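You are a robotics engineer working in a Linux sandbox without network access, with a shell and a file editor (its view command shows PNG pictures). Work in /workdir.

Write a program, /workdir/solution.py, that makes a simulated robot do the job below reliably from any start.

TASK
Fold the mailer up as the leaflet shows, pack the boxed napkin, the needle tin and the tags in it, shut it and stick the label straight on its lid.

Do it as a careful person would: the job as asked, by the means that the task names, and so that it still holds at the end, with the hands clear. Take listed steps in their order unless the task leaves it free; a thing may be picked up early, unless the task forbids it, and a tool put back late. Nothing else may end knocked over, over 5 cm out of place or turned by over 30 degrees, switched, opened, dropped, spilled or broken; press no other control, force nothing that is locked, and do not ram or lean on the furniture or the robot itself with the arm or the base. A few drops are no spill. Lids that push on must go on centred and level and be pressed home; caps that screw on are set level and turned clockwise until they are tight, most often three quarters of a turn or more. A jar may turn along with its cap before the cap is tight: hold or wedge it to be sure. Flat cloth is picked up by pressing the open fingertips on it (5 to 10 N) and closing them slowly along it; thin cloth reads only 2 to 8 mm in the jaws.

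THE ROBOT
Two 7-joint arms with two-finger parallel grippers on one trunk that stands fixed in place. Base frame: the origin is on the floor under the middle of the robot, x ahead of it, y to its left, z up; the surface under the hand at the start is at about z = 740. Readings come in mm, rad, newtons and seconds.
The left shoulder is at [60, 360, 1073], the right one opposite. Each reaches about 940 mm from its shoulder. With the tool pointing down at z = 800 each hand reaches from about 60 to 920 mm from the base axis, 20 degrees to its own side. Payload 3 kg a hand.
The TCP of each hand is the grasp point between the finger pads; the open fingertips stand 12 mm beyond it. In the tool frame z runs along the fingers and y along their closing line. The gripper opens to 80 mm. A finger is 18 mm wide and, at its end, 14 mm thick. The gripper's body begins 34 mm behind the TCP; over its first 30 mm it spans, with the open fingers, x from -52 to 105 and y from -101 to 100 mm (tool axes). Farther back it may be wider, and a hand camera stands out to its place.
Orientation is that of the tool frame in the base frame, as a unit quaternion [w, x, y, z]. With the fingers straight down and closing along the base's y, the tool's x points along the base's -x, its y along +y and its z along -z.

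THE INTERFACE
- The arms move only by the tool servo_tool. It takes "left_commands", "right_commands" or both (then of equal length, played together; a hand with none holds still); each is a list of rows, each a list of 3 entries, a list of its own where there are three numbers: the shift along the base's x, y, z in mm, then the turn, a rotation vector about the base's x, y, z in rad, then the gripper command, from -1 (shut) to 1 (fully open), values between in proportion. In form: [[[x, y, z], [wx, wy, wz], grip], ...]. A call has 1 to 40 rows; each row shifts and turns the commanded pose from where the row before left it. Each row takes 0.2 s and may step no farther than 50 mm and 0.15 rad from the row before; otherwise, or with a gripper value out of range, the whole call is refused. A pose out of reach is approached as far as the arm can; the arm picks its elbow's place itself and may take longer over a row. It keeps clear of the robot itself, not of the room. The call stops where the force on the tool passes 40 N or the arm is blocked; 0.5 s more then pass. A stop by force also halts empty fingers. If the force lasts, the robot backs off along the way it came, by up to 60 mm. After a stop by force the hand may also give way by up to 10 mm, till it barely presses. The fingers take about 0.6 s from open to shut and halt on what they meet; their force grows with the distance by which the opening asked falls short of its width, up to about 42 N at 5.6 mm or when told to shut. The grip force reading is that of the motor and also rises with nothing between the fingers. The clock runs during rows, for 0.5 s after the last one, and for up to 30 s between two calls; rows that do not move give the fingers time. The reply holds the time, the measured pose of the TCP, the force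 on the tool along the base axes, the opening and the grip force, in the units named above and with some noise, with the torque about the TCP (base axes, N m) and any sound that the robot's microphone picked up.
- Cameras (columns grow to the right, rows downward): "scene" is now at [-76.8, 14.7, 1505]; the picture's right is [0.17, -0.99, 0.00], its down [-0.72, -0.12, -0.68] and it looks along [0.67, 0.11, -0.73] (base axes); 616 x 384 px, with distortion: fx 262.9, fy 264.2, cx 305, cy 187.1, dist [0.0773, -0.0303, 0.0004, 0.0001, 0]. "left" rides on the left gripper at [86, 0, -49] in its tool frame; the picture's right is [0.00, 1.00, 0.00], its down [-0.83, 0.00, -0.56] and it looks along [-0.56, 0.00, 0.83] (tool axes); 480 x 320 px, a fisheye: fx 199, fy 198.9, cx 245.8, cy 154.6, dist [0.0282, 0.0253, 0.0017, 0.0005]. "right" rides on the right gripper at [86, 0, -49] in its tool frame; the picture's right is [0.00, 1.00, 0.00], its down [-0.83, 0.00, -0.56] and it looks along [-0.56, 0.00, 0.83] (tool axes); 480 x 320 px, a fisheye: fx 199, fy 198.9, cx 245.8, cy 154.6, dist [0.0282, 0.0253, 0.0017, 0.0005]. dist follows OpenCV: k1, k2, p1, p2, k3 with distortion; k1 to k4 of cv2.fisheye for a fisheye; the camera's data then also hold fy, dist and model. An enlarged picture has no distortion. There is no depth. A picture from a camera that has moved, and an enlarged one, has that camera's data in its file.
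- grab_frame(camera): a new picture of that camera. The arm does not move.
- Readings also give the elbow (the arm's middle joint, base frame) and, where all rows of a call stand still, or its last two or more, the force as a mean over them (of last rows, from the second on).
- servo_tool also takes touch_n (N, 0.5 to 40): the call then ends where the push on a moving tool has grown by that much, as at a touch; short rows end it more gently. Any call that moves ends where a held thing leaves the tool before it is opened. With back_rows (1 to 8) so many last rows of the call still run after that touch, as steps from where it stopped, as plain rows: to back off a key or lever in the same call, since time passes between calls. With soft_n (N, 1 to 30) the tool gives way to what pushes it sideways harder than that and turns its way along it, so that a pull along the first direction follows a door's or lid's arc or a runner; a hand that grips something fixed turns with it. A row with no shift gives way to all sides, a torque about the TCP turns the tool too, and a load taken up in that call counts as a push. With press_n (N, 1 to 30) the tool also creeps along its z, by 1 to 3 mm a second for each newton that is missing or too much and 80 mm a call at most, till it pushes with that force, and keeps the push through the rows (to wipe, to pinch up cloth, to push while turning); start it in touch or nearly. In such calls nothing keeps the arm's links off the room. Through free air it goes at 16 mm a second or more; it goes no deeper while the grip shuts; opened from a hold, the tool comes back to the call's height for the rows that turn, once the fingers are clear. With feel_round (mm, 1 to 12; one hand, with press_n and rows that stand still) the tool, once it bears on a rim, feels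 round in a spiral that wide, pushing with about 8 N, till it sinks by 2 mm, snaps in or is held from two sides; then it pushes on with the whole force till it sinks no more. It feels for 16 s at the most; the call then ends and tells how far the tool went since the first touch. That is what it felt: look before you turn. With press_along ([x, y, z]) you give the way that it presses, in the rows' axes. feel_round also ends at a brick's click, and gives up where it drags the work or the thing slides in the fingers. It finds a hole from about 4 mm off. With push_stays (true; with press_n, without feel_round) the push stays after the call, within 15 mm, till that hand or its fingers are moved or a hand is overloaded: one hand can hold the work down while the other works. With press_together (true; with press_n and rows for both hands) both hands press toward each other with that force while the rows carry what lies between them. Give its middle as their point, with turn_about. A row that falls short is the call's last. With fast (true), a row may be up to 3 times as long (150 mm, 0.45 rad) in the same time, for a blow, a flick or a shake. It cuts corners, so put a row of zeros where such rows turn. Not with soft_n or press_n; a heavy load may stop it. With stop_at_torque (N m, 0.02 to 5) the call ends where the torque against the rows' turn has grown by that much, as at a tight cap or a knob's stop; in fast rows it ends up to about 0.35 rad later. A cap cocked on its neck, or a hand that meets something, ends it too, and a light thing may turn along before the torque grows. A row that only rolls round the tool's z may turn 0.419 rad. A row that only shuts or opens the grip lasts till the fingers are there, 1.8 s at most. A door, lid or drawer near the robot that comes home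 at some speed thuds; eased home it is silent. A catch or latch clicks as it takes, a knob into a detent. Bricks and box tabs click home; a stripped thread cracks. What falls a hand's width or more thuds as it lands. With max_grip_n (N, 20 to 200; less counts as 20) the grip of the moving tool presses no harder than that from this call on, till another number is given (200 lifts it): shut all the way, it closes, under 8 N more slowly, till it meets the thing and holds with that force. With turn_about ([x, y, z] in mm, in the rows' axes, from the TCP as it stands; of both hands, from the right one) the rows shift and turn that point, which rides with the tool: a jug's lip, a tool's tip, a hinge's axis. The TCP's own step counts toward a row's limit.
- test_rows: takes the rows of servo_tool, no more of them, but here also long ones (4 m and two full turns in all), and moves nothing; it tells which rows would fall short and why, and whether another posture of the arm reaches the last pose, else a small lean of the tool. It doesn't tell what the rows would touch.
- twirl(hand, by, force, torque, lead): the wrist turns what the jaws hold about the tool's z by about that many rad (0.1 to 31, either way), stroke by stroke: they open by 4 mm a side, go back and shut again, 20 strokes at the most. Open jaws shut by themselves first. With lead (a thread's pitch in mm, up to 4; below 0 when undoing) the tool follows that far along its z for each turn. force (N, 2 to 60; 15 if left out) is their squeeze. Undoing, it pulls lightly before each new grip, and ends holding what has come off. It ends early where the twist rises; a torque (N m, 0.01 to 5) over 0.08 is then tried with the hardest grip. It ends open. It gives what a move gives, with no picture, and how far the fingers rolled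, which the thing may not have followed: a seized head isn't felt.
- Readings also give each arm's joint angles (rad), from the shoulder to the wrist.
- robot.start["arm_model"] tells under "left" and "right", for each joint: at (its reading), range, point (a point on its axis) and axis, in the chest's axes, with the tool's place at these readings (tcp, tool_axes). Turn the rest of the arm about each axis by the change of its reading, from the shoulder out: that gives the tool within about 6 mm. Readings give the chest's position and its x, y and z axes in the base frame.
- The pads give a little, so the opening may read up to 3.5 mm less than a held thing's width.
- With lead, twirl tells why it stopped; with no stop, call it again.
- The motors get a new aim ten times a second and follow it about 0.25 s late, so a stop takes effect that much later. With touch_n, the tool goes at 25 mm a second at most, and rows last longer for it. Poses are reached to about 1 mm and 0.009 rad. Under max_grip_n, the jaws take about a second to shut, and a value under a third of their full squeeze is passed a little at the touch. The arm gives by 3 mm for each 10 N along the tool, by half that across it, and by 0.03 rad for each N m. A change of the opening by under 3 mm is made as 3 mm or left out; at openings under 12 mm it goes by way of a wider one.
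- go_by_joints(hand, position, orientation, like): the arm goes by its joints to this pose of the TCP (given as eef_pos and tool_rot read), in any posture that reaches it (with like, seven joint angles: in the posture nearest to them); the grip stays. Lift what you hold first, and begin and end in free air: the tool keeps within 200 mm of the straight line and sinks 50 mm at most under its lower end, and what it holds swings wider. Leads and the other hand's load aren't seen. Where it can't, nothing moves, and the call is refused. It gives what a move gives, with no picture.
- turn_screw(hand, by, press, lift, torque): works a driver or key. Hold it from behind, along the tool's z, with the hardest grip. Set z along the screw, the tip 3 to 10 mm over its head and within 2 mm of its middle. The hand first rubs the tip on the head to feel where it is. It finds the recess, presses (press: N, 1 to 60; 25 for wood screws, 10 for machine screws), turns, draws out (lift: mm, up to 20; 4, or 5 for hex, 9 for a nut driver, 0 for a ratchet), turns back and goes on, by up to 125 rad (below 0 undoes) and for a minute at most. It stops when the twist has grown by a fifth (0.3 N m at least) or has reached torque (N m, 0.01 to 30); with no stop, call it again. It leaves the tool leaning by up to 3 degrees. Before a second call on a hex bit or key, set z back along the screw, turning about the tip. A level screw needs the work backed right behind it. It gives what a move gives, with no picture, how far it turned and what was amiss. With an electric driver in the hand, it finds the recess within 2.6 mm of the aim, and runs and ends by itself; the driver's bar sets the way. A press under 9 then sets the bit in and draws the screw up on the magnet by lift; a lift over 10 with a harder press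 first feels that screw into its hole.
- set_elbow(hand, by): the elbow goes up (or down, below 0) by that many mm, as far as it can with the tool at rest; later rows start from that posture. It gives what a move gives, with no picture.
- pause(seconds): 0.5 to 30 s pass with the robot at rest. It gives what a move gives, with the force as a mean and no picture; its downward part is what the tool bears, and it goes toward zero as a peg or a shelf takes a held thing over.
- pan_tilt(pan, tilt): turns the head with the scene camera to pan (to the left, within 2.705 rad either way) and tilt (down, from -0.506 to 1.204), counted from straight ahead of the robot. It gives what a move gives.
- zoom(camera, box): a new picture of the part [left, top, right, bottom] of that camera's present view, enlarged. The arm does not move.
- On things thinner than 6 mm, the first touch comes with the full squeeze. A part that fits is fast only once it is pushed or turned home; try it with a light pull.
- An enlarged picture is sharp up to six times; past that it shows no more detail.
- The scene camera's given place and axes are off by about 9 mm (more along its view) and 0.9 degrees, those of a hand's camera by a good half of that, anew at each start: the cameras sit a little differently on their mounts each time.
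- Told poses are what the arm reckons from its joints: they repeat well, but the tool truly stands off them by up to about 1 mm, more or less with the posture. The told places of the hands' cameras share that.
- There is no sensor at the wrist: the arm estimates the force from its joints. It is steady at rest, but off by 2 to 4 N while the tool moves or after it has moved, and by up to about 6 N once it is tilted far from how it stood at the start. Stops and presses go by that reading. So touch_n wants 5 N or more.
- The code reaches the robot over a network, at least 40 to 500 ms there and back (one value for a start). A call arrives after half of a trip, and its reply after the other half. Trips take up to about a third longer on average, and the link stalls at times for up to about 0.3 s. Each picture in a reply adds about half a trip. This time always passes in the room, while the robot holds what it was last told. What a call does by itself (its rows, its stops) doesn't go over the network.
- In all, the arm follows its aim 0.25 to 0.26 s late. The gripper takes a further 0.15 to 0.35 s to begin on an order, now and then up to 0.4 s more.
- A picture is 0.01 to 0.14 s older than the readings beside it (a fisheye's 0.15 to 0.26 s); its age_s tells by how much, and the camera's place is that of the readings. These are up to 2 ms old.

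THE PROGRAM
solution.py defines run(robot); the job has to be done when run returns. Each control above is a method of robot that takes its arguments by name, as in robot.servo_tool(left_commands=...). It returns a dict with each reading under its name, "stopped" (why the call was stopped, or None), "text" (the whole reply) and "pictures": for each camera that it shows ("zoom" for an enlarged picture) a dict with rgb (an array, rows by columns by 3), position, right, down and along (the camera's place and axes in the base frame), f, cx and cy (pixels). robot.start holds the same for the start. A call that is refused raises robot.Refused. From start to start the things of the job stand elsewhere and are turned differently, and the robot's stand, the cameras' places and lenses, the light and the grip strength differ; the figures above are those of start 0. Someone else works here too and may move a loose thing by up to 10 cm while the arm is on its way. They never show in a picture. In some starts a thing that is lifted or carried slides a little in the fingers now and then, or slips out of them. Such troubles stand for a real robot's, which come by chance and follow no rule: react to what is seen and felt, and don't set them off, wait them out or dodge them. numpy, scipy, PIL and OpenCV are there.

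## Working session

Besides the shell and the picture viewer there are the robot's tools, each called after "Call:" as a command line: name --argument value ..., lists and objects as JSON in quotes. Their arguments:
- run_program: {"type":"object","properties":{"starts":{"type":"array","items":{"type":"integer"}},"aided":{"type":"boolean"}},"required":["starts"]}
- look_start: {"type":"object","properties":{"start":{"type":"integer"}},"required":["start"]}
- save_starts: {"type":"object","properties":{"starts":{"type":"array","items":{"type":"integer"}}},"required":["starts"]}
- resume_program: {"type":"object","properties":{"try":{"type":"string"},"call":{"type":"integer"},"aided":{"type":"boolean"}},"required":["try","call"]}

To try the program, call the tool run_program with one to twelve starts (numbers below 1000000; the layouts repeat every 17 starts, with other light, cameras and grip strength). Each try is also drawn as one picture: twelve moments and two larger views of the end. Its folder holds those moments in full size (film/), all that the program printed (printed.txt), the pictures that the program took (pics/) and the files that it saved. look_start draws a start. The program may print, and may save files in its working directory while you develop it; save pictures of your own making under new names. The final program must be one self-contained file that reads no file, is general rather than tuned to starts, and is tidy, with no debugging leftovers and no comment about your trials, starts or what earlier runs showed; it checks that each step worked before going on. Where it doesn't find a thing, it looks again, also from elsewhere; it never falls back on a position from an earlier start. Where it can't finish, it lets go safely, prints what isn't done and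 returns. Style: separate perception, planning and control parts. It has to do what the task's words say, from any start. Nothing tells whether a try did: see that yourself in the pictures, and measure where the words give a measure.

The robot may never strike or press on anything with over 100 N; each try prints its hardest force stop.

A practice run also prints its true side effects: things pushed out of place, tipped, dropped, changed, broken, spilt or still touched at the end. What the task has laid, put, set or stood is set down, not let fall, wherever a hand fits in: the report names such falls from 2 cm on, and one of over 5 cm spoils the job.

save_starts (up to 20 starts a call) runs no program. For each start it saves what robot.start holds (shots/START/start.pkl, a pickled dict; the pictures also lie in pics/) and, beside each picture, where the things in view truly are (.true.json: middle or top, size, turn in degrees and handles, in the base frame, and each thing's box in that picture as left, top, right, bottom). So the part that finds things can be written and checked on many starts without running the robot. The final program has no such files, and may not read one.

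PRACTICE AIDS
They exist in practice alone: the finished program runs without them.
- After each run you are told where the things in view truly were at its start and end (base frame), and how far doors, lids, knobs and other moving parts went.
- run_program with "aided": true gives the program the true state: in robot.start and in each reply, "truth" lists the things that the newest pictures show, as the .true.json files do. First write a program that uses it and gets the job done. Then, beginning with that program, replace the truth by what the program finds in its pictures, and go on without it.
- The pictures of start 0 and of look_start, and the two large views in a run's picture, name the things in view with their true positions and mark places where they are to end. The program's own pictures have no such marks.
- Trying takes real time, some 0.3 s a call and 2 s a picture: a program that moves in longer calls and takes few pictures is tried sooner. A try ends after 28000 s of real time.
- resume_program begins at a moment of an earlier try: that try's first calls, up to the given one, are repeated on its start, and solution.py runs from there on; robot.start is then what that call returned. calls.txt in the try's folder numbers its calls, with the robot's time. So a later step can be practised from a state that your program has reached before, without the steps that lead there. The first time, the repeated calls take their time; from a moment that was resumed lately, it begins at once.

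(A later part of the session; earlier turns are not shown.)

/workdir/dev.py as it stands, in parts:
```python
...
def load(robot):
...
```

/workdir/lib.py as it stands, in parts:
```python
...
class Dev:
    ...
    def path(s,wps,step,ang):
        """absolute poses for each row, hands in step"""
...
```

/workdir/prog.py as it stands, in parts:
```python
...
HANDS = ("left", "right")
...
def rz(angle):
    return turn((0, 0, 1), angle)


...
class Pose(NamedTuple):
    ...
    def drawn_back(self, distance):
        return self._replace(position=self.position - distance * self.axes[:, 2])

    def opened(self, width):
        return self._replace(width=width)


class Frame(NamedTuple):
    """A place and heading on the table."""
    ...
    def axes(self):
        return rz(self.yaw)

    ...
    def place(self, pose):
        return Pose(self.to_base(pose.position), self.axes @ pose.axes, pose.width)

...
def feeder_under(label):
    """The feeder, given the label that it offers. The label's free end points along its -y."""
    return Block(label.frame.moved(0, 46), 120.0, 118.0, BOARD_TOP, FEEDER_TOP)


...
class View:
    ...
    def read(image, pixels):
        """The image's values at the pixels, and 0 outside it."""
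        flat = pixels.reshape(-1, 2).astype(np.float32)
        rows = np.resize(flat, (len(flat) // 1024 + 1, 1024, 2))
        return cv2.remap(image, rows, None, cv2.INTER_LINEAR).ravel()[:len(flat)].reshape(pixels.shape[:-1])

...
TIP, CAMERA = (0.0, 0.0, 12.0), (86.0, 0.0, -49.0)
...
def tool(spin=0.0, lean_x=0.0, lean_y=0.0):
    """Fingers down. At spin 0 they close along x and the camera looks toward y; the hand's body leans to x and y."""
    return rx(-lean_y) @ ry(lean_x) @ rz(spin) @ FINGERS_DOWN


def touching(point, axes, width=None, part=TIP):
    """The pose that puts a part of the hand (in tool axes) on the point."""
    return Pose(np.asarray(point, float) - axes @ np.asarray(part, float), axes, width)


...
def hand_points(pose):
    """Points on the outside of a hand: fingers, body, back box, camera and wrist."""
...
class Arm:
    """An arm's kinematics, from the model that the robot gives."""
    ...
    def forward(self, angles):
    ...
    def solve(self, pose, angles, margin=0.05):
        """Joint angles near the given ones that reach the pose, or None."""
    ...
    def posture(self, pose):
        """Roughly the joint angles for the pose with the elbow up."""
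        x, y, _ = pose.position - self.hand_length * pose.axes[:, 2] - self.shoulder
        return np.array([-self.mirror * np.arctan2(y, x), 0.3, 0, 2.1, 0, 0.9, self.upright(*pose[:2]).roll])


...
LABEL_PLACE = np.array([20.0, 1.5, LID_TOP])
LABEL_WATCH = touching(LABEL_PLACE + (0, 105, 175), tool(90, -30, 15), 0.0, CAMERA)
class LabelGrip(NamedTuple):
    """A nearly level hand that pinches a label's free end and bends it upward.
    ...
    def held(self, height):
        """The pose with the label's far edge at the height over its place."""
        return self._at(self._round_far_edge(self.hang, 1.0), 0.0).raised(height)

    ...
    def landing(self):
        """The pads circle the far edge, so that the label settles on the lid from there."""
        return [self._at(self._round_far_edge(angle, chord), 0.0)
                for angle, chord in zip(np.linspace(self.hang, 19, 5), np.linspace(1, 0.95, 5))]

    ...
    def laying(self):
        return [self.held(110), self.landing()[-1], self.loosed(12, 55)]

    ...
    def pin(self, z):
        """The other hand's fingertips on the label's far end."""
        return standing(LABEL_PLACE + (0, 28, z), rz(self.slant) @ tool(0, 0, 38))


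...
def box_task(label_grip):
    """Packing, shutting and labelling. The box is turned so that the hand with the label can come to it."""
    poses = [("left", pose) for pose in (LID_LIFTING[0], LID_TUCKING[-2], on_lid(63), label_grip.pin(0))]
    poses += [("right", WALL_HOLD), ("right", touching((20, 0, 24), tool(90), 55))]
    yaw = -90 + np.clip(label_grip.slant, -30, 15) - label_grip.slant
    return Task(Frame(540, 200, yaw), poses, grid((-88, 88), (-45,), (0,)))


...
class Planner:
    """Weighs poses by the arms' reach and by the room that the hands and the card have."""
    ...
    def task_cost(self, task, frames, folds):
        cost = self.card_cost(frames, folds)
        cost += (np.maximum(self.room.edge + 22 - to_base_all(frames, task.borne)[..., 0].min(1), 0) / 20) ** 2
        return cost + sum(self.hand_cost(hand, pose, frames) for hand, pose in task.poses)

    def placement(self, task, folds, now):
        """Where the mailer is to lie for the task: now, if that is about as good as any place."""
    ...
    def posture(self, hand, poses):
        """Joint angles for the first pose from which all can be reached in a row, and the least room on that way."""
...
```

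```bash
cd /workdir; cat src/p3_planning.py; for s in 14 3; do echo == $s; awk '/==== begin lay_label/{p=1} p' runs/098_start$s/log.txt | cut -c1-170 | sed -n '14,26p'; done; echo == 2;  awk '/==== begin lay_label/{p=1} p' runs/098_start2/log.txt | cut -c1-170 | sed -n '14,40p'
```

```text
# =============================================================================
# Planning: the hands and arms
# =============================================================================

TIP, CAMERA = (0.0, 0.0, 12.0), (86.0, 0.0, -49.0)
FINGER_HALF, FINGER_THICK, FINGER_POINTS = 8.7, 14.0, 20
WRIST_RADIUS, WRIST_BULGE = 58.0, 90.0
FINGERS_DOWN = np.array([[0.0, -1, 0], [-1, 0, 0], [0, 0, -1]])


def tool(spin=0.0, lean_x=0.0, lean_y=0.0):
    """Fingers down. At spin 0 they close along x and the camera looks toward y; the hand's body leans to x and y."""
    return rx(-lean_y) @ ry(lean_x) @ rz(spin) @ FINGERS_DOWN


def touching(point, axes, width=None, part=TIP):
    """The pose that puts a part of the hand (in tool axes) on the point."""
    return Pose(np.asarray(point, float) - axes @ np.asarray(part, float), axes, width)


def standing(point, axes, width=0.0):
    """The pose that puts the lowest edge or corner of the fingertips on the point."""
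    low = -np.sign(axes[2, :2]) * (np.abs(axes[2, :2]) > 0.03) * (FINGER_HALF, width / 2 + FINGER_THICK)
    return touching(point, axes, width, (*low, TIP[2]))


def hand_points(pose):
    """Points on the outside of a hand: fingers, body, back box, camera and wrist."""
    half = (pose.width or 0.0) / 2
    points = np.concatenate([
        grid((-9, 9), (-half - 14, -half, half, half + 14), (12, 0)),
        grid((-10, 10), (-half - 25, half + 25), (-15,)),
        grid((-23, 23), np.linspace(-101, 101, 9), (-34,)),
        grid((-30, 30), np.linspace(-101, 101, 5), (-52, -100)),
        grid((-54,), (-20, 20), (-47, -84)),
        grid((77, 110), (-15, 15), (-49, -85)),
        grid((-35, 35), (-35, 35), (-150, -220))])
    return pose.position + points @ pose.axes.T


class Stance(NamedTuple):
    """An arm's span from shoulder to wrist, its wrist's bend (as a sine) and roll, and the ends of the wrist's housing."""

    span: np.ndarray
    bend: np.ndarray
    roll: np.ndarray
    housing: np.ndarray


class Arm:
    """An arm's kinematics, from the model that the robot gives."""

    def __init__(self, start, hand):
        model = start["arm_model"][hand]
        chest, axes = np.array(start["chest position"]), np.array(start["chest axes"])
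        self.rest, self.limits = np.array(model["at"]), np.array(model["range"])
        self.points, self.axes = chest + np.array(model["point"]) @ axes, np.array(model["axis"]) @ axes
        self.tcp, self.tool = chest + np.array(model["tcp"]) @ axes, (np.array(model["tool_axes"]) @ axes).T
        self.mirror = 1 if hand == "left" else -1
        self.shoulder, elbow, wrist = self.points[[1, 3, 5]]
        self.upper_arm, self.forearm = np.linalg.norm(elbow - self.shoulder), np.linalg.norm(wrist - elbow)
        self.hand_length = (self.tcp - wrist) @ self.tool[:, 2]
        self.wrist_offset = np.linalg.norm(np.cross(self.tcp - wrist, self.tool[:, 2]))

    def forward(self, angles):
        rotation, shift, points, axes = np.eye(3), np.zeros(3), [], []
        for point, axis, angle in zip(self.points, self.axes, np.degrees(angles - self.rest)):
            points.append(rotation @ point + shift)
            axes.append(rotation @ axis)
            step = turn(axis, angle)
            shift, rotation = shift + rotation @ (point - step @ point), rotation @ step
        return Pose(rotation @ self.tcp + shift, rotation @ self.tool), np.array(points), np.array(axes)

    def solve(self, pose, angles, margin=0.05):
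        """Joint angles near the given ones that reach the pose, or None."""
        low, high = self.limits[:, 0] + margin, self.limits[:, 1] - margin
        angles = np.clip(angles, low, high)
        for _ in range(40):
            now, points, axes = self.forward(angles)
            error = np.concatenate([(pose.position - now.position) / 300,
                                    cv2.Rodrigues(pose.axes @ now.axes.T)[0].ravel()])
            if np.abs(error).max() < 2e-3:
                return angles
            jacobian = np.hstack([np.cross(axes, now.position - points) / 300, axes]).T
            for _ in range(2):
                step = jacobian.T @ np.linalg.solve(jacobian @ jacobian.T + 2e-3 * np.eye(6), error)
                jacobian[:, (angles + step < low) | (angles + step > high)] = 0
            angles = np.clip(angles + step * min(1.0, 0.4 / max(np.abs(step).max(), 1e-9)), low, high)
        return None

    def room(self, angles):
        """How far the joints are from their stops, and the elbow and wrist from being stretched or low, in rad."""
        points = self.forward(angles)[1]
        stretch = self.upper_arm + self.forearm - np.linalg.norm(points[5] - self.shoulder)
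        return min(np.abs(angles[:, None] - self.limits).min(), stretch / 100, (points[3, 2] - self.shoulder[2] + 60) / 300,
                   (points[5, 2] - TABLE_Z - 100) / 100)

    def upright(self, positions, axes):
        """How the arm stands for the poses, with its elbow up."""
        along = axes[..., 2]
        flange = positions - self.hand_length * along - self.shoulder
        radial = unit(flange * (1, 1, 0))

        def across(direction):
            return unit(direction - (direction * along).sum(-1, keepdims=True) * along)

        wrist = flange - self.wrist_offset * across(radial)
        span = np.linalg.norm(wrist, axis=-1)
        corner = (span ** 2 + self.forearm ** 2 - self.upper_arm ** 2) / (2 * span * self.forearm)
        pitch = (np.arcsin(wrist[..., 2] / span) - np.arccos(np.clip(corner, -1, 1)))[..., None]
        forearm = np.cos(pitch) * unit(wrist * (1, 1, 0)) + np.sin(pitch) * np.array([0, 0, 1])
        side = across(forearm + 0.3 * radial)
        roll = -self.mirror * np.arctan2((side * axes[..., 1]).sum(-1), -(side * axes[..., 0]).sum(-1))
        middle = self.limits[6].mean()
        joint = self.shoulder + flange - self.wrist_offset * side
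        return Stance(span, (forearm * across(radial)).sum(-1), middle + wrap(roll - middle, 2 * np.pi),
                      np.stack([joint, joint + WRIST_BULGE * np.cross(side, along)], -2))

    def strain(self, positions, axes):
        """0 for poses in easy reach, and over 1 where they get out of reach."""
        span, bend, roll, _ = self.upright(positions, axes)
        roll_room = np.diff(self.limits[6])[0] / 2 - np.abs(roll - self.limits[6].mean())
        shortfalls = ((span - (self.upper_arm + self.forearm - 32)) / 25, (265 - span) / 35,
                      (-0.15 - bend) / 0.25, (0.2 - roll_room) / 0.15)
        return sum(np.maximum(shortfall, 0) ** 2 for shortfall in shortfalls)

    def posture(self, pose):
        """Roughly the joint angles for the pose with the elbow up."""
        x, y, _ = pose.position - self.hand_length * pose.axes[:, 2] - self.shoulder
        return np.array([-self.mirror * np.arctan2(y, x), 0.3, 0, 2.1, 0, 0.9, self.upright(*pose[:2]).roll])
== 14
  _take_label:2183       t1277 r at(-6,-27,82) lag(1,0,1) F(-1,-3,0) w36 | L90 rw89 napkin(2,1,11)y-3.0 le tin(0,3,27)y1.0 tags(0,2,43)y1.0
  _take_label:2184       t1280 r at(-6,-25,91) lag(0,2,6) F(-4,1,13) w1 | L90 rw89 napkin(2,1,11)y-3.0 le tin(0,3,27)y1.0 tags(0,2,43)y1.0
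  _take_label:2185       t1282 r at(-7,-23,103) lag(0,0,0) F(0,-2,-1) w0 | L90 rw89 napkin(2,1,11)y-3.0 le tin(0,3,27)y1.0 tags(0,2,43)y1.0
  _take_label:2187       t1285 r at(-6,-18,148) lag(0,-1,0) F(0,-2,-1) w0 | L90 rw89 napkin(2,1,11)y-3.0 le tin(0,3,27)y1.0 tags(0,2,43)y1.0
  _take_label:2188       t1286 r at(-6,-18,209) lag(1,-1,1) F(0,-1,-1) w0 | L90 rw89 napkin(2,1,11)y-3.0 le tin(0,3,27)y1.0 tags(0,2,43)y1.0
  _line_up:2195          t1287 r at(321,93,228) lag(1,0,0) F(1,-1,-1) w0 | L90 rw89 napkin(2,1,11)y-3.0 le tin(0,3,27)y1.0 tags(0,2,43)y1.0
  TROUBLE ('go_by_joints was refused: it found no way there; nothing moved',) ['perform:2298', 'lay_label:2217', '_line_up:2196', '_swing:2171', 'swing:1436', 'call:1317'
  swing _swing:2171 r t1293 (616,146,992) [0.5 0.6 0.2 1.4 0.6 1.  0.7]
  TROUBLE ('go_by_joints was refused: it found no way there; nothing moved',) ['lay_label:2217', '_line_up:2196', '_swing:2171', 'swing:1445', 'swing:1436', 'call:1317'] 
  swing _swing:2171 r t1295 (564,143,1001) [ 1.   0.7 -0.2  1.1 -0.   1.5  0.2]
  swing _swing:2171 r t1297 (543,188,971) [ 1.4  1.  -0.6  1.1 -0.6  1.5 -0.3]
  _line_up:2197          t1298 r at(13,-3,137) lag(0,0,1) F(1,-1,2) w0 | L90 T89 lw92 rw89 napkin(2,1,11)y-3.0 le tin(0,3,27)y1.0 tags(0,2,43)y1.0 label(19,17,116)y-1.0t4
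  TROUBLE ('go_by_joints was refused: it found no way there; nothing moved',) ['perform:2298', 'lay_label:2217', '_line_up:2198', 'swing:1436', 'call:1317'] F89.7 B90.4 L
== 3
  _take_label:2183       t1273 r at(-6,-26,81) lag(-1,1,0) F(0,1,1) w36 | lw89 napkin(3,2,11)y-1.0 le tin(1,3,27)y0.0 tags(1,1,43)y0.0
  _take_label:2184       t1281 r at(-4,-26,89) lag(1,0,5) F(-1,1,12) w2 | lw89 napkin(3,2,11)y-1.0 le tin(1,3,27)y0.0 tags(1,1,43)y0.0
  _take_label:2185       t1283 r at(-5,-22,103) lag(0,0,0) F(0,1,0) w1 | lw89 napkin(3,2,11)y-1.0 le tin(1,3,27)y0.0 tags(1,1,43)y0.0
  _take_label:2187       t1286 r at(-5,-17,148) lag(0,-1,0) F(0,0,0) w1 | L90 lw89 napkin(3,2,11)y-1.0 le tin(1,3,27)y0.0 tags(1,1,43)y0.0
  _take_label:2188       t1287 r at(-5,-16,208) lag(0,0,1) F(0,0,0) w1 | L90 lw89 napkin(3,2,11)y-1.0 le tin(1,3,27)y0.0 tags(1,1,43)y0.0
  _line_up:2195          t1288 r at(506,-45,228) lag(0,0,1) F(1,1,-1) w1 | L90 lw89 napkin(3,2,11)y-1.0 le tin(1,3,27)y0.0 tags(1,1,43)y0.0
  swing _swing:2171 r t1293 (528,191,968) [ 1.1  0.8 -0.   1.3 -1.   1.5  0. ]
  _line_up:2197          t1295 r at(15,-6,133) lag(0,0,0) F(-1,3,5) w1 | L90 T89 lw89 rw89 napkin(3,2,11)y-1.0 le tin(1,3,27)y0.0 tags(1,1,43)y0.0 label(21,15,112)y0.0t44
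  TROUBLE ('go_by_joints was refused: it found no way there; nothing moved',) ['perform:2298', 'lay_label:2217', '_line_up:2198', 'swing:1436', 'call:1317'] F89.8 B90.4 L
  swing _line_up:2198 l t1297 (529,483,986) [-0.3 -0.   0.1  2.3  0.   0.9  0.5]
  TROUBLE ('go_by_joints was refused: it found no way there; nothing moved',) ['perform:2298', 'lay_label:2217', '_line_up:2198', 'swing:1445', 'swing:1436', 'call:1317']
  swing _line_up:2198 l t1299 (573,428,963) [-0.3  0.1  0.1  2.2 -0.   1.   1.1]
  TROUBLE ('go_by_joints was refused: it found no way there; nothing moved',) ['lay_label:2217', '_line_up:2198', 'swing:1445', 'swing:1445', 'swing:1436', 'call:1317'] F
== 2
  _take_label:2183       t1321 r at(1,-24,81) lag(-1,0,0) F(2,3,0) w36 | rw90 napkin(5,2,11)y0.0 le tin(-2,2,27)y2.0 tags(1,0,43)y1.0
  _take_label:2184       t1324 r at(1,-23,87) lag(-1,1,4) F(3,5,10) w0 | rw90 napkin(5,2,11)y0.0 le tin(-2,2,27)y2.0 tags(1,0,43)y1.0
  _take_label:2185       t1326 r at(1,-20,103) lag(-1,0,0) F(0,4,2) w0 | rw90 napkin(5,2,11)y0.0 le tin(-2,2,27)y2.0 tags(1,0,43)y1.0
  _take_label:2187       t1328 r at(1,-14,148) lag(-1,1,0) F(0,1,2) w0 | rw90 napkin(5,2,11)y0.0 le tin(-2,2,27)y2.0 tags(1,0,43)y1.0
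  _take_label:2188       t1330 r at(0,-14,208) lag(-1,0,0) F(1,3,2) w0 | lw89 napkin(5,2,11)y0.0 le tin(-2,2,27)y2.0 tags(1,0,43)y1.0
  _line_up:2195          t1331 r at(401,182,225) lag(1,1,0) F(1,-1,0) w0 | lw89 napkin(5,2,11)y0.0 le tin(-2,2,27)y2.0 tags(1,0,43)y1.0
  swing _swing:2171 r t1333 (497,189,962) [ 1.   0.4 -0.   1.9 -1.8  0.6 -2.3]
  _line_up:2197          t1335 r at(21,-10,127) lag(0,0,1) F(-1,-2,2) w0 | L90 T89 rw90 napkin(5,2,11)y0.0 le tin(-2,2,27)y2.0 tags(1,0,43)y1.0 label(17,11,111)y-1.0t36
  swing _line_up:2198 l t1338 (602,242,900) [-0.4  0.4  0.5  2.1  0.4  1.   1.4]
  SEE see:1581 2 (517,213,-91) sup 303 mis 0.01 err[1.  1.6] yaw0.7 
  _line_up:2201          t1340 r at(22,-10,126) lag(0,0,1) F(-1,-2,1) w0 l at(-23,82,150) lag(1,0,0) F(1,2,2) w0 | L90 T89 rw90 napkin(5,2,11)y0.0 le tin(-2,2,27)y2.0 tag
  FIND _line_up:2206 label (-3,1,0) score 0.87 err[529.4 198.9] yaw89.4 z111 0.0s
  swing lay_label:2220 l t1344 (601,207,914) [-0.2  0.6  0.5  1.6  0.   1.5  0.5]
  lay_label:2221         t1347 r at(22,-17,84) lag(1,0,-1) F(2,-4,2) w0 | L90 T89 rw90 napkin(5,2,11)y0.0 le tin(-2,2,27)y2.0 tags(1,0,43)y1.0 label(18,9,79)y-1.0t15
  lay_label:2222         t1349 l at(21,24,84) lag(0,1,3) F(1,6,9) w0 | L90 T89 rw90 napkin(4,2,11)y0.0 le tin(-2,2,27)y2.0 tags(1,-1,43)y1.0 label(18,7,78)y-1.0t12
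  lay_label:2223         t1352 l at(21,24,74) lag(0,1,4) F(1,7,13) w0 | L92 T88 rw90 napkin(4,1,11)y0.0 le tin(-3,1,27)y2.0 tags(0,-1,43)y1.0 label(17,7,78)y-1.0t23
  lay_label:2224         t1353 r at(21,-17,89) lag(0,-4,-2) F(2,-11,-3) w12 | L92 T88 rw90 napkin(4,1,11)y0.0 le tin(-3,1,27)y2.0 tags(0,-1,43)y1.0 label(17,6,78)y-1.0t21
  lay_label:2226         t1357 r at(22,-46,90) lag(0,0,-1) F(2,-3,1) w12 | L92 T88 rw90 napkin(4,1,11)y0.0 le tin(-3,1,27)y2.0 tags(0,-1,43)y1.0 label(17,3,68)y-1.0t5
  lay_label:2227         t1360 l at(7,76,165) lag(0,0,1) F(3,2,1) w0 | L92 T88 rw90 napkin(4,1,11)y0.0 le tin(-3,1,27)y2.0 tags(0,-1,43)y1.0 label(17,3,66)y-1.0
  lay_label:2228         t1362 r at(22,-68,180) lag(1,0,0) F(1,-2,0) w12 | L92 T88 rw90 napkin(4,1,11)y0.0 le tin(-3,1,27)y2.0 tags(0,-1,43)y1.0 label(17,3,66)y-1.0
== lay_label t1363.5 r1735 (517,213,-91) L92 T88 rw90  napkin(4,1,11)y0.0 le tin(-3,1,27)y2.0 tags(0,-1,43)y1.0 label(17,3,66)y-1.0
==== begin press_label
  hover:1505             t1365 l at(7,77,181) lag(0,0,1) F(2,2,3) w0 r at(23,-68,240) lag(1,1,0) F(0,-1,-1) w12 | L92 lw89 rw90 napkin(4,1,11)y0.0 le tin(-3,1,27)y2.0 tag
  hover:1511             t1366 l at(-73,75,181) lag(0,0,0) F(2,3,3) w0 r at(102,-67,241) lag(1,1,0) F(1,-1,1) w12 | L92 T88 lw89 napkin(4,1,11)y0.0 le tin(-3,1,27)y2.0 ta
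  swing hover:1515 r t1370 (440,-330,1032) [ 0.1 -0.5 -0.   2.6 -0.   1.   0.1]
  swing hover:1515 l t1372 (547,193,927) [ 0.4  0.1 -0.   2.3  0.   0.7  0.3]
  hover:1517             t1372 l at(20,30,175) lag(0,0,0) F(1,3,1) w0 | L92 T88 rw90 napkin(4,1,11)y0.0 le tin(-3,1,27)y2.0 tags(0,-1,43)y1.0 label(17,3,66)y-1.0
```

```bash
cd /workdir; cat /tmp/t8.py; cat src/p7_job.py | sed -n 1,300p
```

```text
import sys; sys.path.insert(0,'/workdir')
from prog import *
import pickle,time
np.set_printoptions(precision=2, suppress=True, linewidth=200)
R=pickle.load(open('/workdir/state/rooms.pkl','rb'))
for s,(st,now,room,things) in R.items():
    if len(sys.argv)>1 and str(s) not in sys.argv[1:]: continue
    things['feeder']=feeder_under(things['label']); P=Planner({h:Arm(st,h) for h in HANDS},room,things); t=time.time()
    lg=P.label_grip(); L=things['label'].frame
    q,rm=P.posture('right',[L.place(p) for p in lg.taking()])
    folds={'front':90,'back':89,'lid':-88,'tuck':67,**{f'{h} {n}':90 for h in HANDS for n in('outer','top','inner','front ear','back ear','wing')}}
    task=box_task(lg); box=P.placement(task,folds,Frame(521,210,-92))
    q2,rm2=P.posture('right',[box.place(p) for p in lg.laying()])
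    q3,rm3=P.posture('right',[L.place(p) for p in lg.taking()]+[box.place(p) for p in lg.laying()])
    print(f'{s:2d} label{np.array(L).round()} box{np.array(box).round()} slant{lg.slant} room{rm:.2f} put{rm2:.2f} both{rm3:.2f}',q,q2,'%.0fs'%(time.time()-t))
print(P.arms['right'].limits.T)


# =============================================================================
# Control: the job
# =============================================================================

TRAVEL_HEIGHT = 175.0
PARKED = {"left": touching((420, 560, 280), tool(-90)), "right": touching((440, -330, 280), tool(-90))}
NEARBY = grid(np.arange(-120, 121, 8), np.arange(-120, 121, 8), np.arange(-30, 31, 5))
FOLD_SPREAD, FOUND, CLEAR = 7.0, 0.3, 0.48


class Eyes:
    """Takes the pictures."""

    def __init__(self, motion):
        self.motion = motion
        pictures = motion.robot.start["pictures"]
        self.cameras = {name: Camera(pictures[name]) for name in ("scene", *HANDS)}
        self.scene = View(self.cameras["scene"], pictures["scene"])

    def views(self, *names):
        self.motion.pause(0.5)
        views = [View(self.cameras[name], self.motion.call("grab_frame", camera=name)["pictures"][name]) for name in names]
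        if "scene" in names:
            self.scene = views[names.index("scene")]
        return views

    def enlarged(self, point, radius):
        """A new picture of the scene round a point."""
        rows, columns = self.scene.shape
        half = radius * self.scene.scale(point) * np.array([1.3, 0.85])
        middle = self.scene.project(point)
        box = np.clip([middle - half, middle + half], 0, (columns, rows)).ravel()
        picture = self.motion.call("zoom", camera="scene", box=[int(v) for v in box])["pictures"]["zoom"]
        return View(self.cameras["scene"], picture, self.scene)


class Bench:
    """What is known of the table, and the ways of looking and moving that all the steps share."""

    def __init__(self, robot):
        self.motion = Motion(robot)
        self.eyes = Eyes(self.motion)
        self.mailer, self.folds, self.seen_folds = None, {}, {}
        self.things, self.planner, self.fixed = {}, None, set()
        self.source = None

    # --- travelling ---

    def hover(self, poses, frame=None):
        """Bring hands over their poses and a hand with none out of the way."""
        motion = self.motion
        motion.frame = frame or self.mailer
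        motion.rise(HANDS, TRAVEL_HEIGHT)
        over = {hand: pose.raised(max(0, TRAVEL_HEIGHT - hand_points(pose)[:, 2].min())) for hand, pose in poses.items()}
        apart = {hand: motion.frame.axes.T @ (0, -80 * side, 0) for hand, side in SIDES.items()}
        ends = {hand: motion.frame.local(BASE.place(pose)) for hand, pose in PARKED.items()}
        ends.update({hand: pose.shifted(*apart[hand] * (len(over) - 1)) for hand, pose in over.items()})
        if np.linalg.norm(motion.aim("left").position - motion.aim("right").position) < 330:
            motion.go({hand: motion.aim(hand).shifted(*apart[hand]) for hand in HANDS})
        for hand in sorted(HANDS, key=lambda hand: -np.linalg.norm(ends[hand].position - motion.aim(OTHER[hand]).position)):
            if np.abs(ends[hand].position - motion.aim(hand).position).max() > 1 or not np.allclose(
                    ends[hand].axes, motion.aim(hand).axes, atol=0.01):
                motion.swing(hand, ends[hand])
        if over:
            motion.go(over)

    def approach(self, poses, gap):
        """Bring hands to a gap above their poses on the mailer, looking twice on the way."""
        for _ in range(3):
            self.hover(poses)
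            if self.see(*poses) > 25:
                continue
            self.motion.go({hand: pose.raised(gap + 25) for hand, pose in poses.items()}, step=25)
            if self.see(*poses, known=300) < 12:
                self.motion.go({hand: pose.raised(gap) for hand, pose in poses.items()}, step=12)
                return
        raise Trouble("the mailer does not stay where it was seen")

    # --- looking ---

    def _overview(self):
        """A view of the table that shows the blank and the order board, and their places in it."""
        self.hover({}, BASE)
        for head in (None, (0.0, 0.85), (0.3, 0.75)):
            if head:
                self.motion.call("pan_tilt", pan=head[0], tilt=head[1])
            scene, = self.eyes.views("scene")
            blank, board = find_blank(scene), find_board(scene)
            if blank and board:
                return scene, blank, board
        raise Trouble("the blank or the order board is not in sight")

    def survey(self):
        """Find the blank, calibrate the cameras on it and map the table."""
        scene, blank, board = self._overview()
        middle = blank.to_base((0, 50, 0))
        views = [self.eyes.enlarged(middle, 300)]
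        stations = [("left", spin, middle[:2] + shift, height) for spin, shift, height in (
            (-170, (-20, 120), 250), (-90, (-90, 0), 200), (-10, (-40, -70), 230))]
        stations += [("right", spin, np.minimum(middle[:2] + shift, (600, 150)), height) for spin, shift, height in (
            (0, (-30, -180), 240), (-90, (-110, -110), 200))]
        stations.append(("right", -150, np.minimum(board.frame.origin[:2] + (0, 110), (640, 50)), 260))
        for hand, spin, place, height in stations:
            self.hover({hand: touching((*place, height), tool(spin), 80)}, BASE)
            views += self.eyes.views(hand)
        rough = fit_mailer(views[1:4], blank, {}, reaches=(60, 40, 25))
        seen = fit_mailer(views, rough.frame, {}, calibrate=self.eyes.cameras.values(), reaches=(55, 25, 14, 8, 5, 3, 3))
        board = find_board(scene)
        if seen.support < 500 or seen.misfit > 0.05 or board is None:
            raise Trouble("the views of the blank do not agree")
        self.mailer = seen.frame
        self.planner = Planner(self.motion.arms, Room(scene, [scene, *views], seen.frame, board), self.things)
        label = Block(board.frame.moved(0, 50), LABEL_WIDTH, LABEL_LENGTH, FEEDER_TOP, FEEDER_TOP)
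        self.things.update({"board": board, "label": label, "feeder": feeder_under(label)})
        close = [self.eyes.enlarged(board.frame.origin, 230), views[-1]]
        for name, size in ITEMS.items():
            anywhere = Block(board.frame.moved(0, -80), *size, BOARD_TOP, BOARD_TOP + ITEM_HEIGHT)
            self.things[name] = find_block(close, name, anywhere, span=150, turns=90)[0]

    def _loose(self):
        return {name: FOLD_SPREAD for name, angle in self.folds.items() if angle and name not in self.fixed}

    def see(self, *hands, known=0):
        """Look at the mailer, with more cameras and a wider search if need be. Gives how far off it was.

        Unless it has moved, its earlier place counts like so many known points of its outline.
        """
        views = self.eyes.views(*hands)
        seen = fit_mailer(views, self.mailer, self.folds, self._loose())
        if not seen.trusted or seen.support < 200 and seen.frame.offset(self.mailer) > 12:
            views = views + [self.eyes.enlarged(self.mailer.to_base((0, 40, 30)), 330)]
            seen = fit_mailer(views, self.mailer, self.folds, self._loose())
        if not seen.trusted:
            seen = fit_mailer(views, search_mailer(views, self.folds, self.mailer + NEARBY), self.folds, self._loose())
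        if not seen.trusted:
            raise Trouble("the mailer does not look as it should")
        offset = seen.frame.offset(self.mailer)
        self.mailer = self.motion.frame = seen.frame.toward(self.mailer, (offset < 12) * known / (known + seen.support))
        self.seen_folds = seen.folds
        return offset

    def look_out(self, point, spin=-90.0, height=250.0):
        """The right hand's view of a spot from above."""
        shoulder = self.motion.arms["right"].shoulder[:2]
        way = point[:2] - (rz(spin) @ (0, 60, 0))[:2] - shoulder
        place = shoulder + unit(way) * np.clip(np.linalg.norm(way), 380, 690)
        self.hover({"right": touching((place[0], max(place[1], -430), height), tool(spin), 80)}, BASE)
        return self.eyes.views("right")

    def _spot(self, views, name, span):
        """Note where a thing shows outside the mailer: at its old place, or clearly better somewhere else."""
        ignored = panels(self.mailer, self.folds, 10)
        near = find_block(views, name, self.things[name], ignored=ignored)
        block = find_block(views, name, self.things[name], span, 90 if name in ITEMS else 45, ignored)[0]
        far = find_block(views, name, resting(block, self.things["board"]) if name in ITEMS else block, ignored=ignored)
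        if far[1] > max(CLEAR, near[1] + 0.15) or near[1] > FOUND:
            self.things[name] = (far if far[1] > max(CLEAR, near[1] + 0.15) else near)[0]
            return True
        return False

    def search(self, name):
        """Look for a thing, from more than one side if need be, and with it for the items round it."""
        for spin, span in ((-90, 130), (-150, 130), (-30, 320)):
            views = self.look_out(self.things[name].frame.origin, spin)
            if self._spot(views, name, span):
                for other in ITEMS.keys() & self.things.keys() - {name}:
                    self._spot(views, other, 110)
                return True
        return False

    def find_label(self):
        if not self.search("label"):
            raise Trouble("the label cannot be found")
        label = self.things["label"]
        self.things["feeder"] = feeder_under(label)
        self.things["board"] = self.things["board"]._replace(frame=label.frame.moved(0, -50))

    def still_there(self, name, refine=True):
        """Look at a thing with the right hand, and note its exact place if it has not moved."""
        thing = self.things[name]
        block, score = find_block(self.eyes.views("right"), name, thing)
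        along, across, _ = np.abs(thing.frame.to_local(block.frame.origin)) - 3 * refine
        if score > FOUND and refine:
            self.things[name], self.motion.frame = block, block.frame
        return score > FOUND and along < 4 + thing.length / 15 and across < 7

    def likeliest(self, views, panel, angles):
        """The first of the panel's angles that fits the views best."""
        return max(angles, key=lambda angle: agreement(views, self.mailer, {**self.folds, panel: angle}))

    def confirm(self, stages):
        """Check that panels look more like the first of their stages, the folded one, than like the last."""
        self.motion.rise(HANDS, TRAVEL_HEIGHT)
        views = self.eyes.views(*HANDS)
        for panel, angles in stages.items():
            if self.likeliest(views, panel, (angles[0], angles[-1])) != angles[0]:
                raise Trouble(f"the {panel} is not folded")

    def reassess(self, stages):
        """After a mishap, find the mailer again, and the stages that its panels are at."""
        self.hover({})
        views = [self.eyes.enlarged(self.mailer.to_base((0, 40, 30)), 330)]
        self.hover({"left": touching((-90, 30, 260), tool(-90))})
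        views += self.eyes.views("left")
        for _ in range(2):
            self.mailer = search_mailer(views, self.folds, self.mailer + NEARBY)
            self.mailer = fit_mailer(views, self.mailer, self.folds).frame
            for panel, angles in stages.items():
                self.folds[panel] = self.likeliest(views, panel, angles)

    # --- touching and sliding ---

    def touch_table(self, poses):
        """Ease fingertips from above onto the table. Gives each hand's height at which they just clear it."""
        motion = self.motion
        motion.go({hand: pose.raised(3) for hand, pose in poses.items()}, step=4)
        motion.go({hand: pose.raised(-2.2) for hand, pose in poses.items()}, step=1.5)

        def heights():
            return {hand: (motion.frame.local(motion.measured(hand)).position - pose.position)[2] for hand, pose in poses.items()}

        floors = {hand: np.clip(height, -0.8, 2.5) for hand, height in heights().items()}
        motion.go({hand: [pose.raised(floors[hand] + 1.5), pose.raised(floors[hand] + 1)] for hand, pose in poses.items()}, step=1.5)
        return {hand: 2 * floors[hand] + 1.7 - height for hand, height in heights().items()}

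    def bear_down(self, hand, pose, against=(0, 0, 0), force=20.0):
        """Press from just above a pose, braced in a direction. The arm's give has to be offset toward its shoulder."""
        motion = self.motion
        shoulder = unit(motion.frame.to_local(motion.arms[hand].shoulder) * (1, 1, 0))
        down = np.array([0, 0, -1.0]) + 0.33 * shoulder + 0.28 * np.array(against)
        motion.go({hand: pose.raised(3)}, step=4)
        idle = motion.force(hand)[2]
        motion.go({hand: [pose, pose.shifted(*6 * down)]}, step=1.5)
        more = np.clip((force - (motion.force(hand)[2] - idle)) / 2.6, 0, 7)
        if more > 1:
            motion.go({hand: pose.shifted(*(6 + more) * down)}, step=1.5)

    def pinch(self, hand):
        self.motion.grip(hand, 0)
        if self.motion.width(hand) < 0.8:
            raise Trouble("the fingers missed the card")

    def let_go(self, hand, width=40.0):
        self.motion.grip(hand, width)
        self.motion.go({hand: self.motion.aim(hand).drawn_back(45)}, step=20)

    def withdraw(self):
        """Let go of the card and lift the hands clear. A thing that is being carried stays in the hand."""
        motion = self.motion
        motion.go({hand: motion.aim(hand).shifted(*motion.lag(hand)) for hand in HANDS}, step=3, slack=np.inf)
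        for hand in HANDS:
            if hand_points(motion.aim(hand))[:, 2].min() < 140 and not (hand == "right" and self.source):
                squeezing = motion.aim(hand).width < motion.width(hand) - 0.8
                self.let_go(hand, motion.width(hand) + 16 * squeezing)
        motion.rise(HANDS, TRAVEL_HEIGHT, step=12)

    def pick(self):
        """Note where the right hand has taken a thing."""
        self.source = self.motion.aims["right"], self.motion.joints("right")

    def put_back(self):
        """Set what the right hand carries down where it was taken."""
        motion, (pose, joints) = self.motion, self.source
        motion.frame, self.source = BASE, None
        motion.swing("right", BASE.local(pose).raised(150), joints)
        motion.go({"right": BASE.local(pose).raised(2)}, step=8)
        self.let_go("right", motion.width("right") + 14)

    def slide(self, hands, goal, step=15.0):
        """Move the mailer with the hands that have it."""
        motion, start = self.motion, self.mailer
        motion.go({hand: [start.local(start.toward(goal, share).place(motion.aim(hand))) for share in np.linspace(0, 1, 8)[1:]]
                   for hand in hands}, step=step, turn_step=0.06)
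        self.mailer = motion.frame = goal

    def take_hold(self, hand, pose):
        self.approach({hand: pose}, 45)
        self.motion.go({hand: pose}, step=15)
        self.pinch(hand)

    def bring(self, task):
        """Slide the mailer to where the task is best done."""
        goal = self.planner.placement(task, self.folds, self.mailer)
        if goal is self.mailer:
            return
        if handles(self.folds):
            hand, pose = self.planner.carrier(self.mailer, goal, handles(self.folds))
            self.take_hold(hand, pose)
            self.slide([hand], goal)
            self.let_go(hand, pose.width)
        else:
            poses = self.planner.cage(self.mailer, goal)
            self.approach(poses, 10)
            heights = self.touch_table(poses)
            self.motion.go({hand: pose.raised(heights[hand] + 0.4) for hand, pose in poses.items()}, step=1)
            self.slide(HANDS, goal, step=8)
            self.motion.rise(HANDS, 20, step=8)
            self.see(*HANDS)
```

```bash
cd /workdir; cat > /tmp/t9.py <<'E'
import sys; sys.path.insert(0,'/workdir')
from prog import *
import pickle,time
np.set_printoptions(precision=2, suppress=True, linewidth=200)
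R=pickle.load(open('/workdir/state/rooms.pkl','rb'))
st,now,room,things=R[0]
A={h:Arm(st,h) for h in HANDS}
def balls(h,q):
    pose,pts,ax=A[h].forward(np.array(q))
    out=[]
    for a,b,r in ((pts[1],pts[3],65),(pts[3],pts[5],58),(pts[5],pose.position-pose.axes[:,2]*200,55),(pose.position-pose.axes[:,2]*220,pose.position-pose.axes[:,2]*120,45)):
        out+=[(*(a+(b-a)*t),r) for t in np.linspace(0,1,9)]
    out+=[(*p,0) for p in hand_points(pose.opened(0))]
    return np.array(out)
def gap(ql,qr):
    L,Rr=balls('left',ql),balls('right',qr)
    D=np.linalg.norm(L[:,None,:3]-Rr[None,:,:3],axis=-1)-L[:,None,3]-Rr[None,:,3]
    i,j=np.unravel_index(D.argmin(),D.shape)
    nm=lambda k:['upper','fore','wrist','neck'][k//9] if k<36 else 'hand'
    return '%4.0f(%s-%s)'%(D.min(),nm(i),nm(j))
print('limit',gap([-0.1,0.2,0,2.1,0,1,1.7],[1.2,0.9,-0.1,1.3,-1,1.5,-0.1]))
print('ok2',gap([-0.4,0.4,0.5,2.1,0.4,1.0,1.4],[1,0.4,0,1.9,-1.8,0.6,-2.3]),gap([-0.2,0.6,0.5,1.6,0,1.5,0.5],[1,0.4,0,1.9,-1.8,0.6,-2.3]))
folds={'front':90,'back':89,'lid':-88,'tuck':67,**{f'{h} {n}':90 for h in HANDS for n in('outer','top','inner','front ear','back ear','wing')}}
things['feeder']=feeder_under(things['label']); P=Planner(A,room,things)
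for slant,yaw in ((0,-90),(15,-90),(-15,-90),(-30,-90),(-55,-65),(-55,-50),(-55,-40),(-45,-75),(-45,-60),(-45,-50)):
    lg=LabelGrip(slant,slant/4.5)
    task=box_task(lg)._replace(nominal=Frame(540,200,yaw)); box=P.placement(task,folds,Frame(321,210,-92))
    cost=P.task_cost(task,np.array([box]),folds)[0]
    qr,rm=P.posture('right',[box.place(p) for p in lg.laying()])
    qr=A['right'].solve(box.place(lg.held(20)),qr); qr2=A['right'].solve(box.place(lg.landing()[-1]),qr)
    res=[]
    rot=Frame(0,0,slant)
    w2=touching(LABEL_PLACE+rz(slant)@(0,105,175),rz(slant)@tool(90,-30,15),0.0,CAMERA)
    for p,q in ((LABEL_WATCH,qr),(w2,qr),(lg.pin(20).drawn_back(90),qr),(lg.pin(0),qr2)):
        p=box.place(p); ql=A['left'].solve(p,A['left'].posture(p))
        res.append('None' if ql is None else gap(ql,q)+' %.1f'%A['left'].room(ql))
    print(slant,np.array(box).round(),'cost %.2f room %.2f'%(cost,rm),qr,*res)
E
python3 /tmp/t9.py
```

```text
limit   72(hand-hand)
ok2   23(hand-hand)   65(hand-hand)
0 [556. 200. -90.] cost 0.02 room 0.77 [ 0.93  0.69  0.05  1.75 -1.66  0.82  0.73]   26(hand-hand) 0.7   26(hand-hand) 0.7   54(hand-hand) 0.6   19(hand-hand) 0.8
15 [556. 200. -90.] cost 0.02 room 0.81 [ 0.99  0.65 -0.12  1.8  -2.    0.5  -2.11]   40(hand-hand) 0.7   37(hand-hand) 0.6   49(hand-hand) 0.7   18(hand-hand) 0.8
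-15 [556. 200. -90.] cost 0.02 room 0.69 [ 1.05  0.78 -0.02  1.58 -1.31  1.04  0.5 ]    7(hand-hand) 0.7   12(hand-hand) 0.8   49(hand-hand) 0.5   18(hand-hand) 0.8
-30 [556. 200. -90.] cost 0.02 room 0.53 [ 1.1   0.94 -0.03  1.29 -1.06  1.34  0.3 ]    9(hand-hand) 0.7    6(hand-hand) 0.9   46(hand-hand) 0.5   15(hand-hand) 0.8
-55 [582. 200. -60.] cost 0.00 room 0.46 [ 1.07  1.02 -0.03  1.17 -1.18  1.36 -0.07]   14(hand-neck) 0.5   10(hand-hand) 0.8   46(hand-hand) 0.2   15(hand-hand) 0.7
-55 [598. 191. -52.] cost 0.00 room 0.54 [ 1.01  0.95 -0.01  1.31 -1.31  1.23 -0.05]   14(hand-neck) 0.4   10(hand-hand) 0.8   32(fore-fore) 0.1   15(hand-hand) 0.6
-55 [590. 175. -48.] cost 0.00 room 0.63 [ 1.    0.85 -0.01  1.48 -1.39  1.14  0.01]   14(hand-neck) 0.4   10(hand-hand) 0.7   46(hand-hand) 0.1   15(hand-hand) 0.7
-45 [565. 200. -70.] cost 0.02 room 0.53 [ 1.09  0.95 -0.04  1.29 -1.13  1.31  0.08]   10(hand-hand) 0.5   21(hand-hand) 0.9   44(hand-hand) 0.4   13(hand-hand) 0.7
-45 [582. 200. -57.] cost 0.00 room 0.62 [ 1.01  0.86 -0.01  1.44 -1.33  1.09  0.09]   10(hand-hand) 0.5   21(hand-hand) 0.8   43(hand-hand) 0.2   13(hand-hand) 0.7
-45 [598. 191. -52.] cost 0.00 room 0.64 [ 0.98  0.84 -0.02  1.5  -1.41  1.    0.1 ]   10(hand-hand) 0.4   21(hand-hand) 0.7   43(hand-hand) 0.1   13(hand-hand) 0.6
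```

```bash
cd /workdir; cat > /tmp/t10.py <<'E'
exec(open('/tmp/t9.py').read().split("for slant,yaw")[0])
cases=[]
for slant,yaw in ((0,-90),(15,-90),(30,-105),(45,-120),(-15,-90),(-30,-90),(-45,-75),(-55,-65)):
    lg=LabelGrip(slant,slant/4.5)
    task=box_task(lg)._replace(nominal=Frame(540,200,yaw)); box=P.placement(task,folds,Frame(321,210,-92))
    qr,rm=P.posture('right',[box.place(p) for p in lg.laying()])
    qr=A['right'].solve(box.place(lg.held(20)),qr)
    cases.append((slant,box,qr))
for share,y,z,ly in ((0,105,175,15),(0,145,175,25),(0.5,145,175,25),(1,145,175,25),(0.5,150,150,30),(0.5,160,170,30),(0.7,150,165,25)):
    res=[]
    for slant,box,qr in cases:
        r=rz(share*slant)
        p=box.place(touching(LABEL_PLACE+r@(0,y,z),r@tool(90,-30,ly),0.0,CAMERA)); ql=A['left'].solve(p,A['left'].posture(p))
        res.append('None' if ql is None else gap(ql,qr)[:4]+' %.1f'%A['left'].room(ql))
    print((share,y,z,ly),' | '.join(res), 'low',hand_points(p)[:,2].min().round()-740)
E
python3 /tmp/t10.py
```

```text
limit   72(hand-hand)
ok2   23(hand-hand)   65(hand-hand)
(0, 105, 175, 15)   26 0.7 |   40 0.7 |   54 0.8 |   69 0.8 |    7 0.7 |    9 0.7 |   10 0.5 |   14 0.5 low 142.0
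(0, 145, 175, 25)   45 0.5 |   53 0.5 |   61 0.6 |   70 0.3 |   31 0.5 |   21 0.5 |   20 0.4 |   14 0.3 low 139.0
(0.5, 145, 175, 25)   45 0.5 |   52 0.5 |   63 0.6 |   78 0.6 |   35 0.6 |   29 0.6 |   17 0.5 |   14 0.5 low 139.0
(1, 145, 175, 25)   45 0.5 |   51 0.5 |   65 0.5 |   68 0.5 |   39 0.6 |   41 0.5 |   35 0.4 |   39 0.2 low 139.0
(0.5, 150, 150, 30)   48 0.5 |   56 0.5 |   67 0.5 |   81 0.6 |   37 0.6 |   29 0.6 |   24 0.5 |   10 0.4 low 109.0
(0.5, 160, 170, 30)   59 0.5 |   64 0.4 |   72 0.5 |   85 0.5 |   50 0.5 |   44 0.5 |   28 0.5 |   22 0.4 low 129.0
(0.7, 150, 165, 25)   48 0.5 |   55 0.5 |   66 0.5 |   83 0.5 |   38 0.6 |   34 0.6 |   27 0.6 |   19 0.5 low 129.0
```

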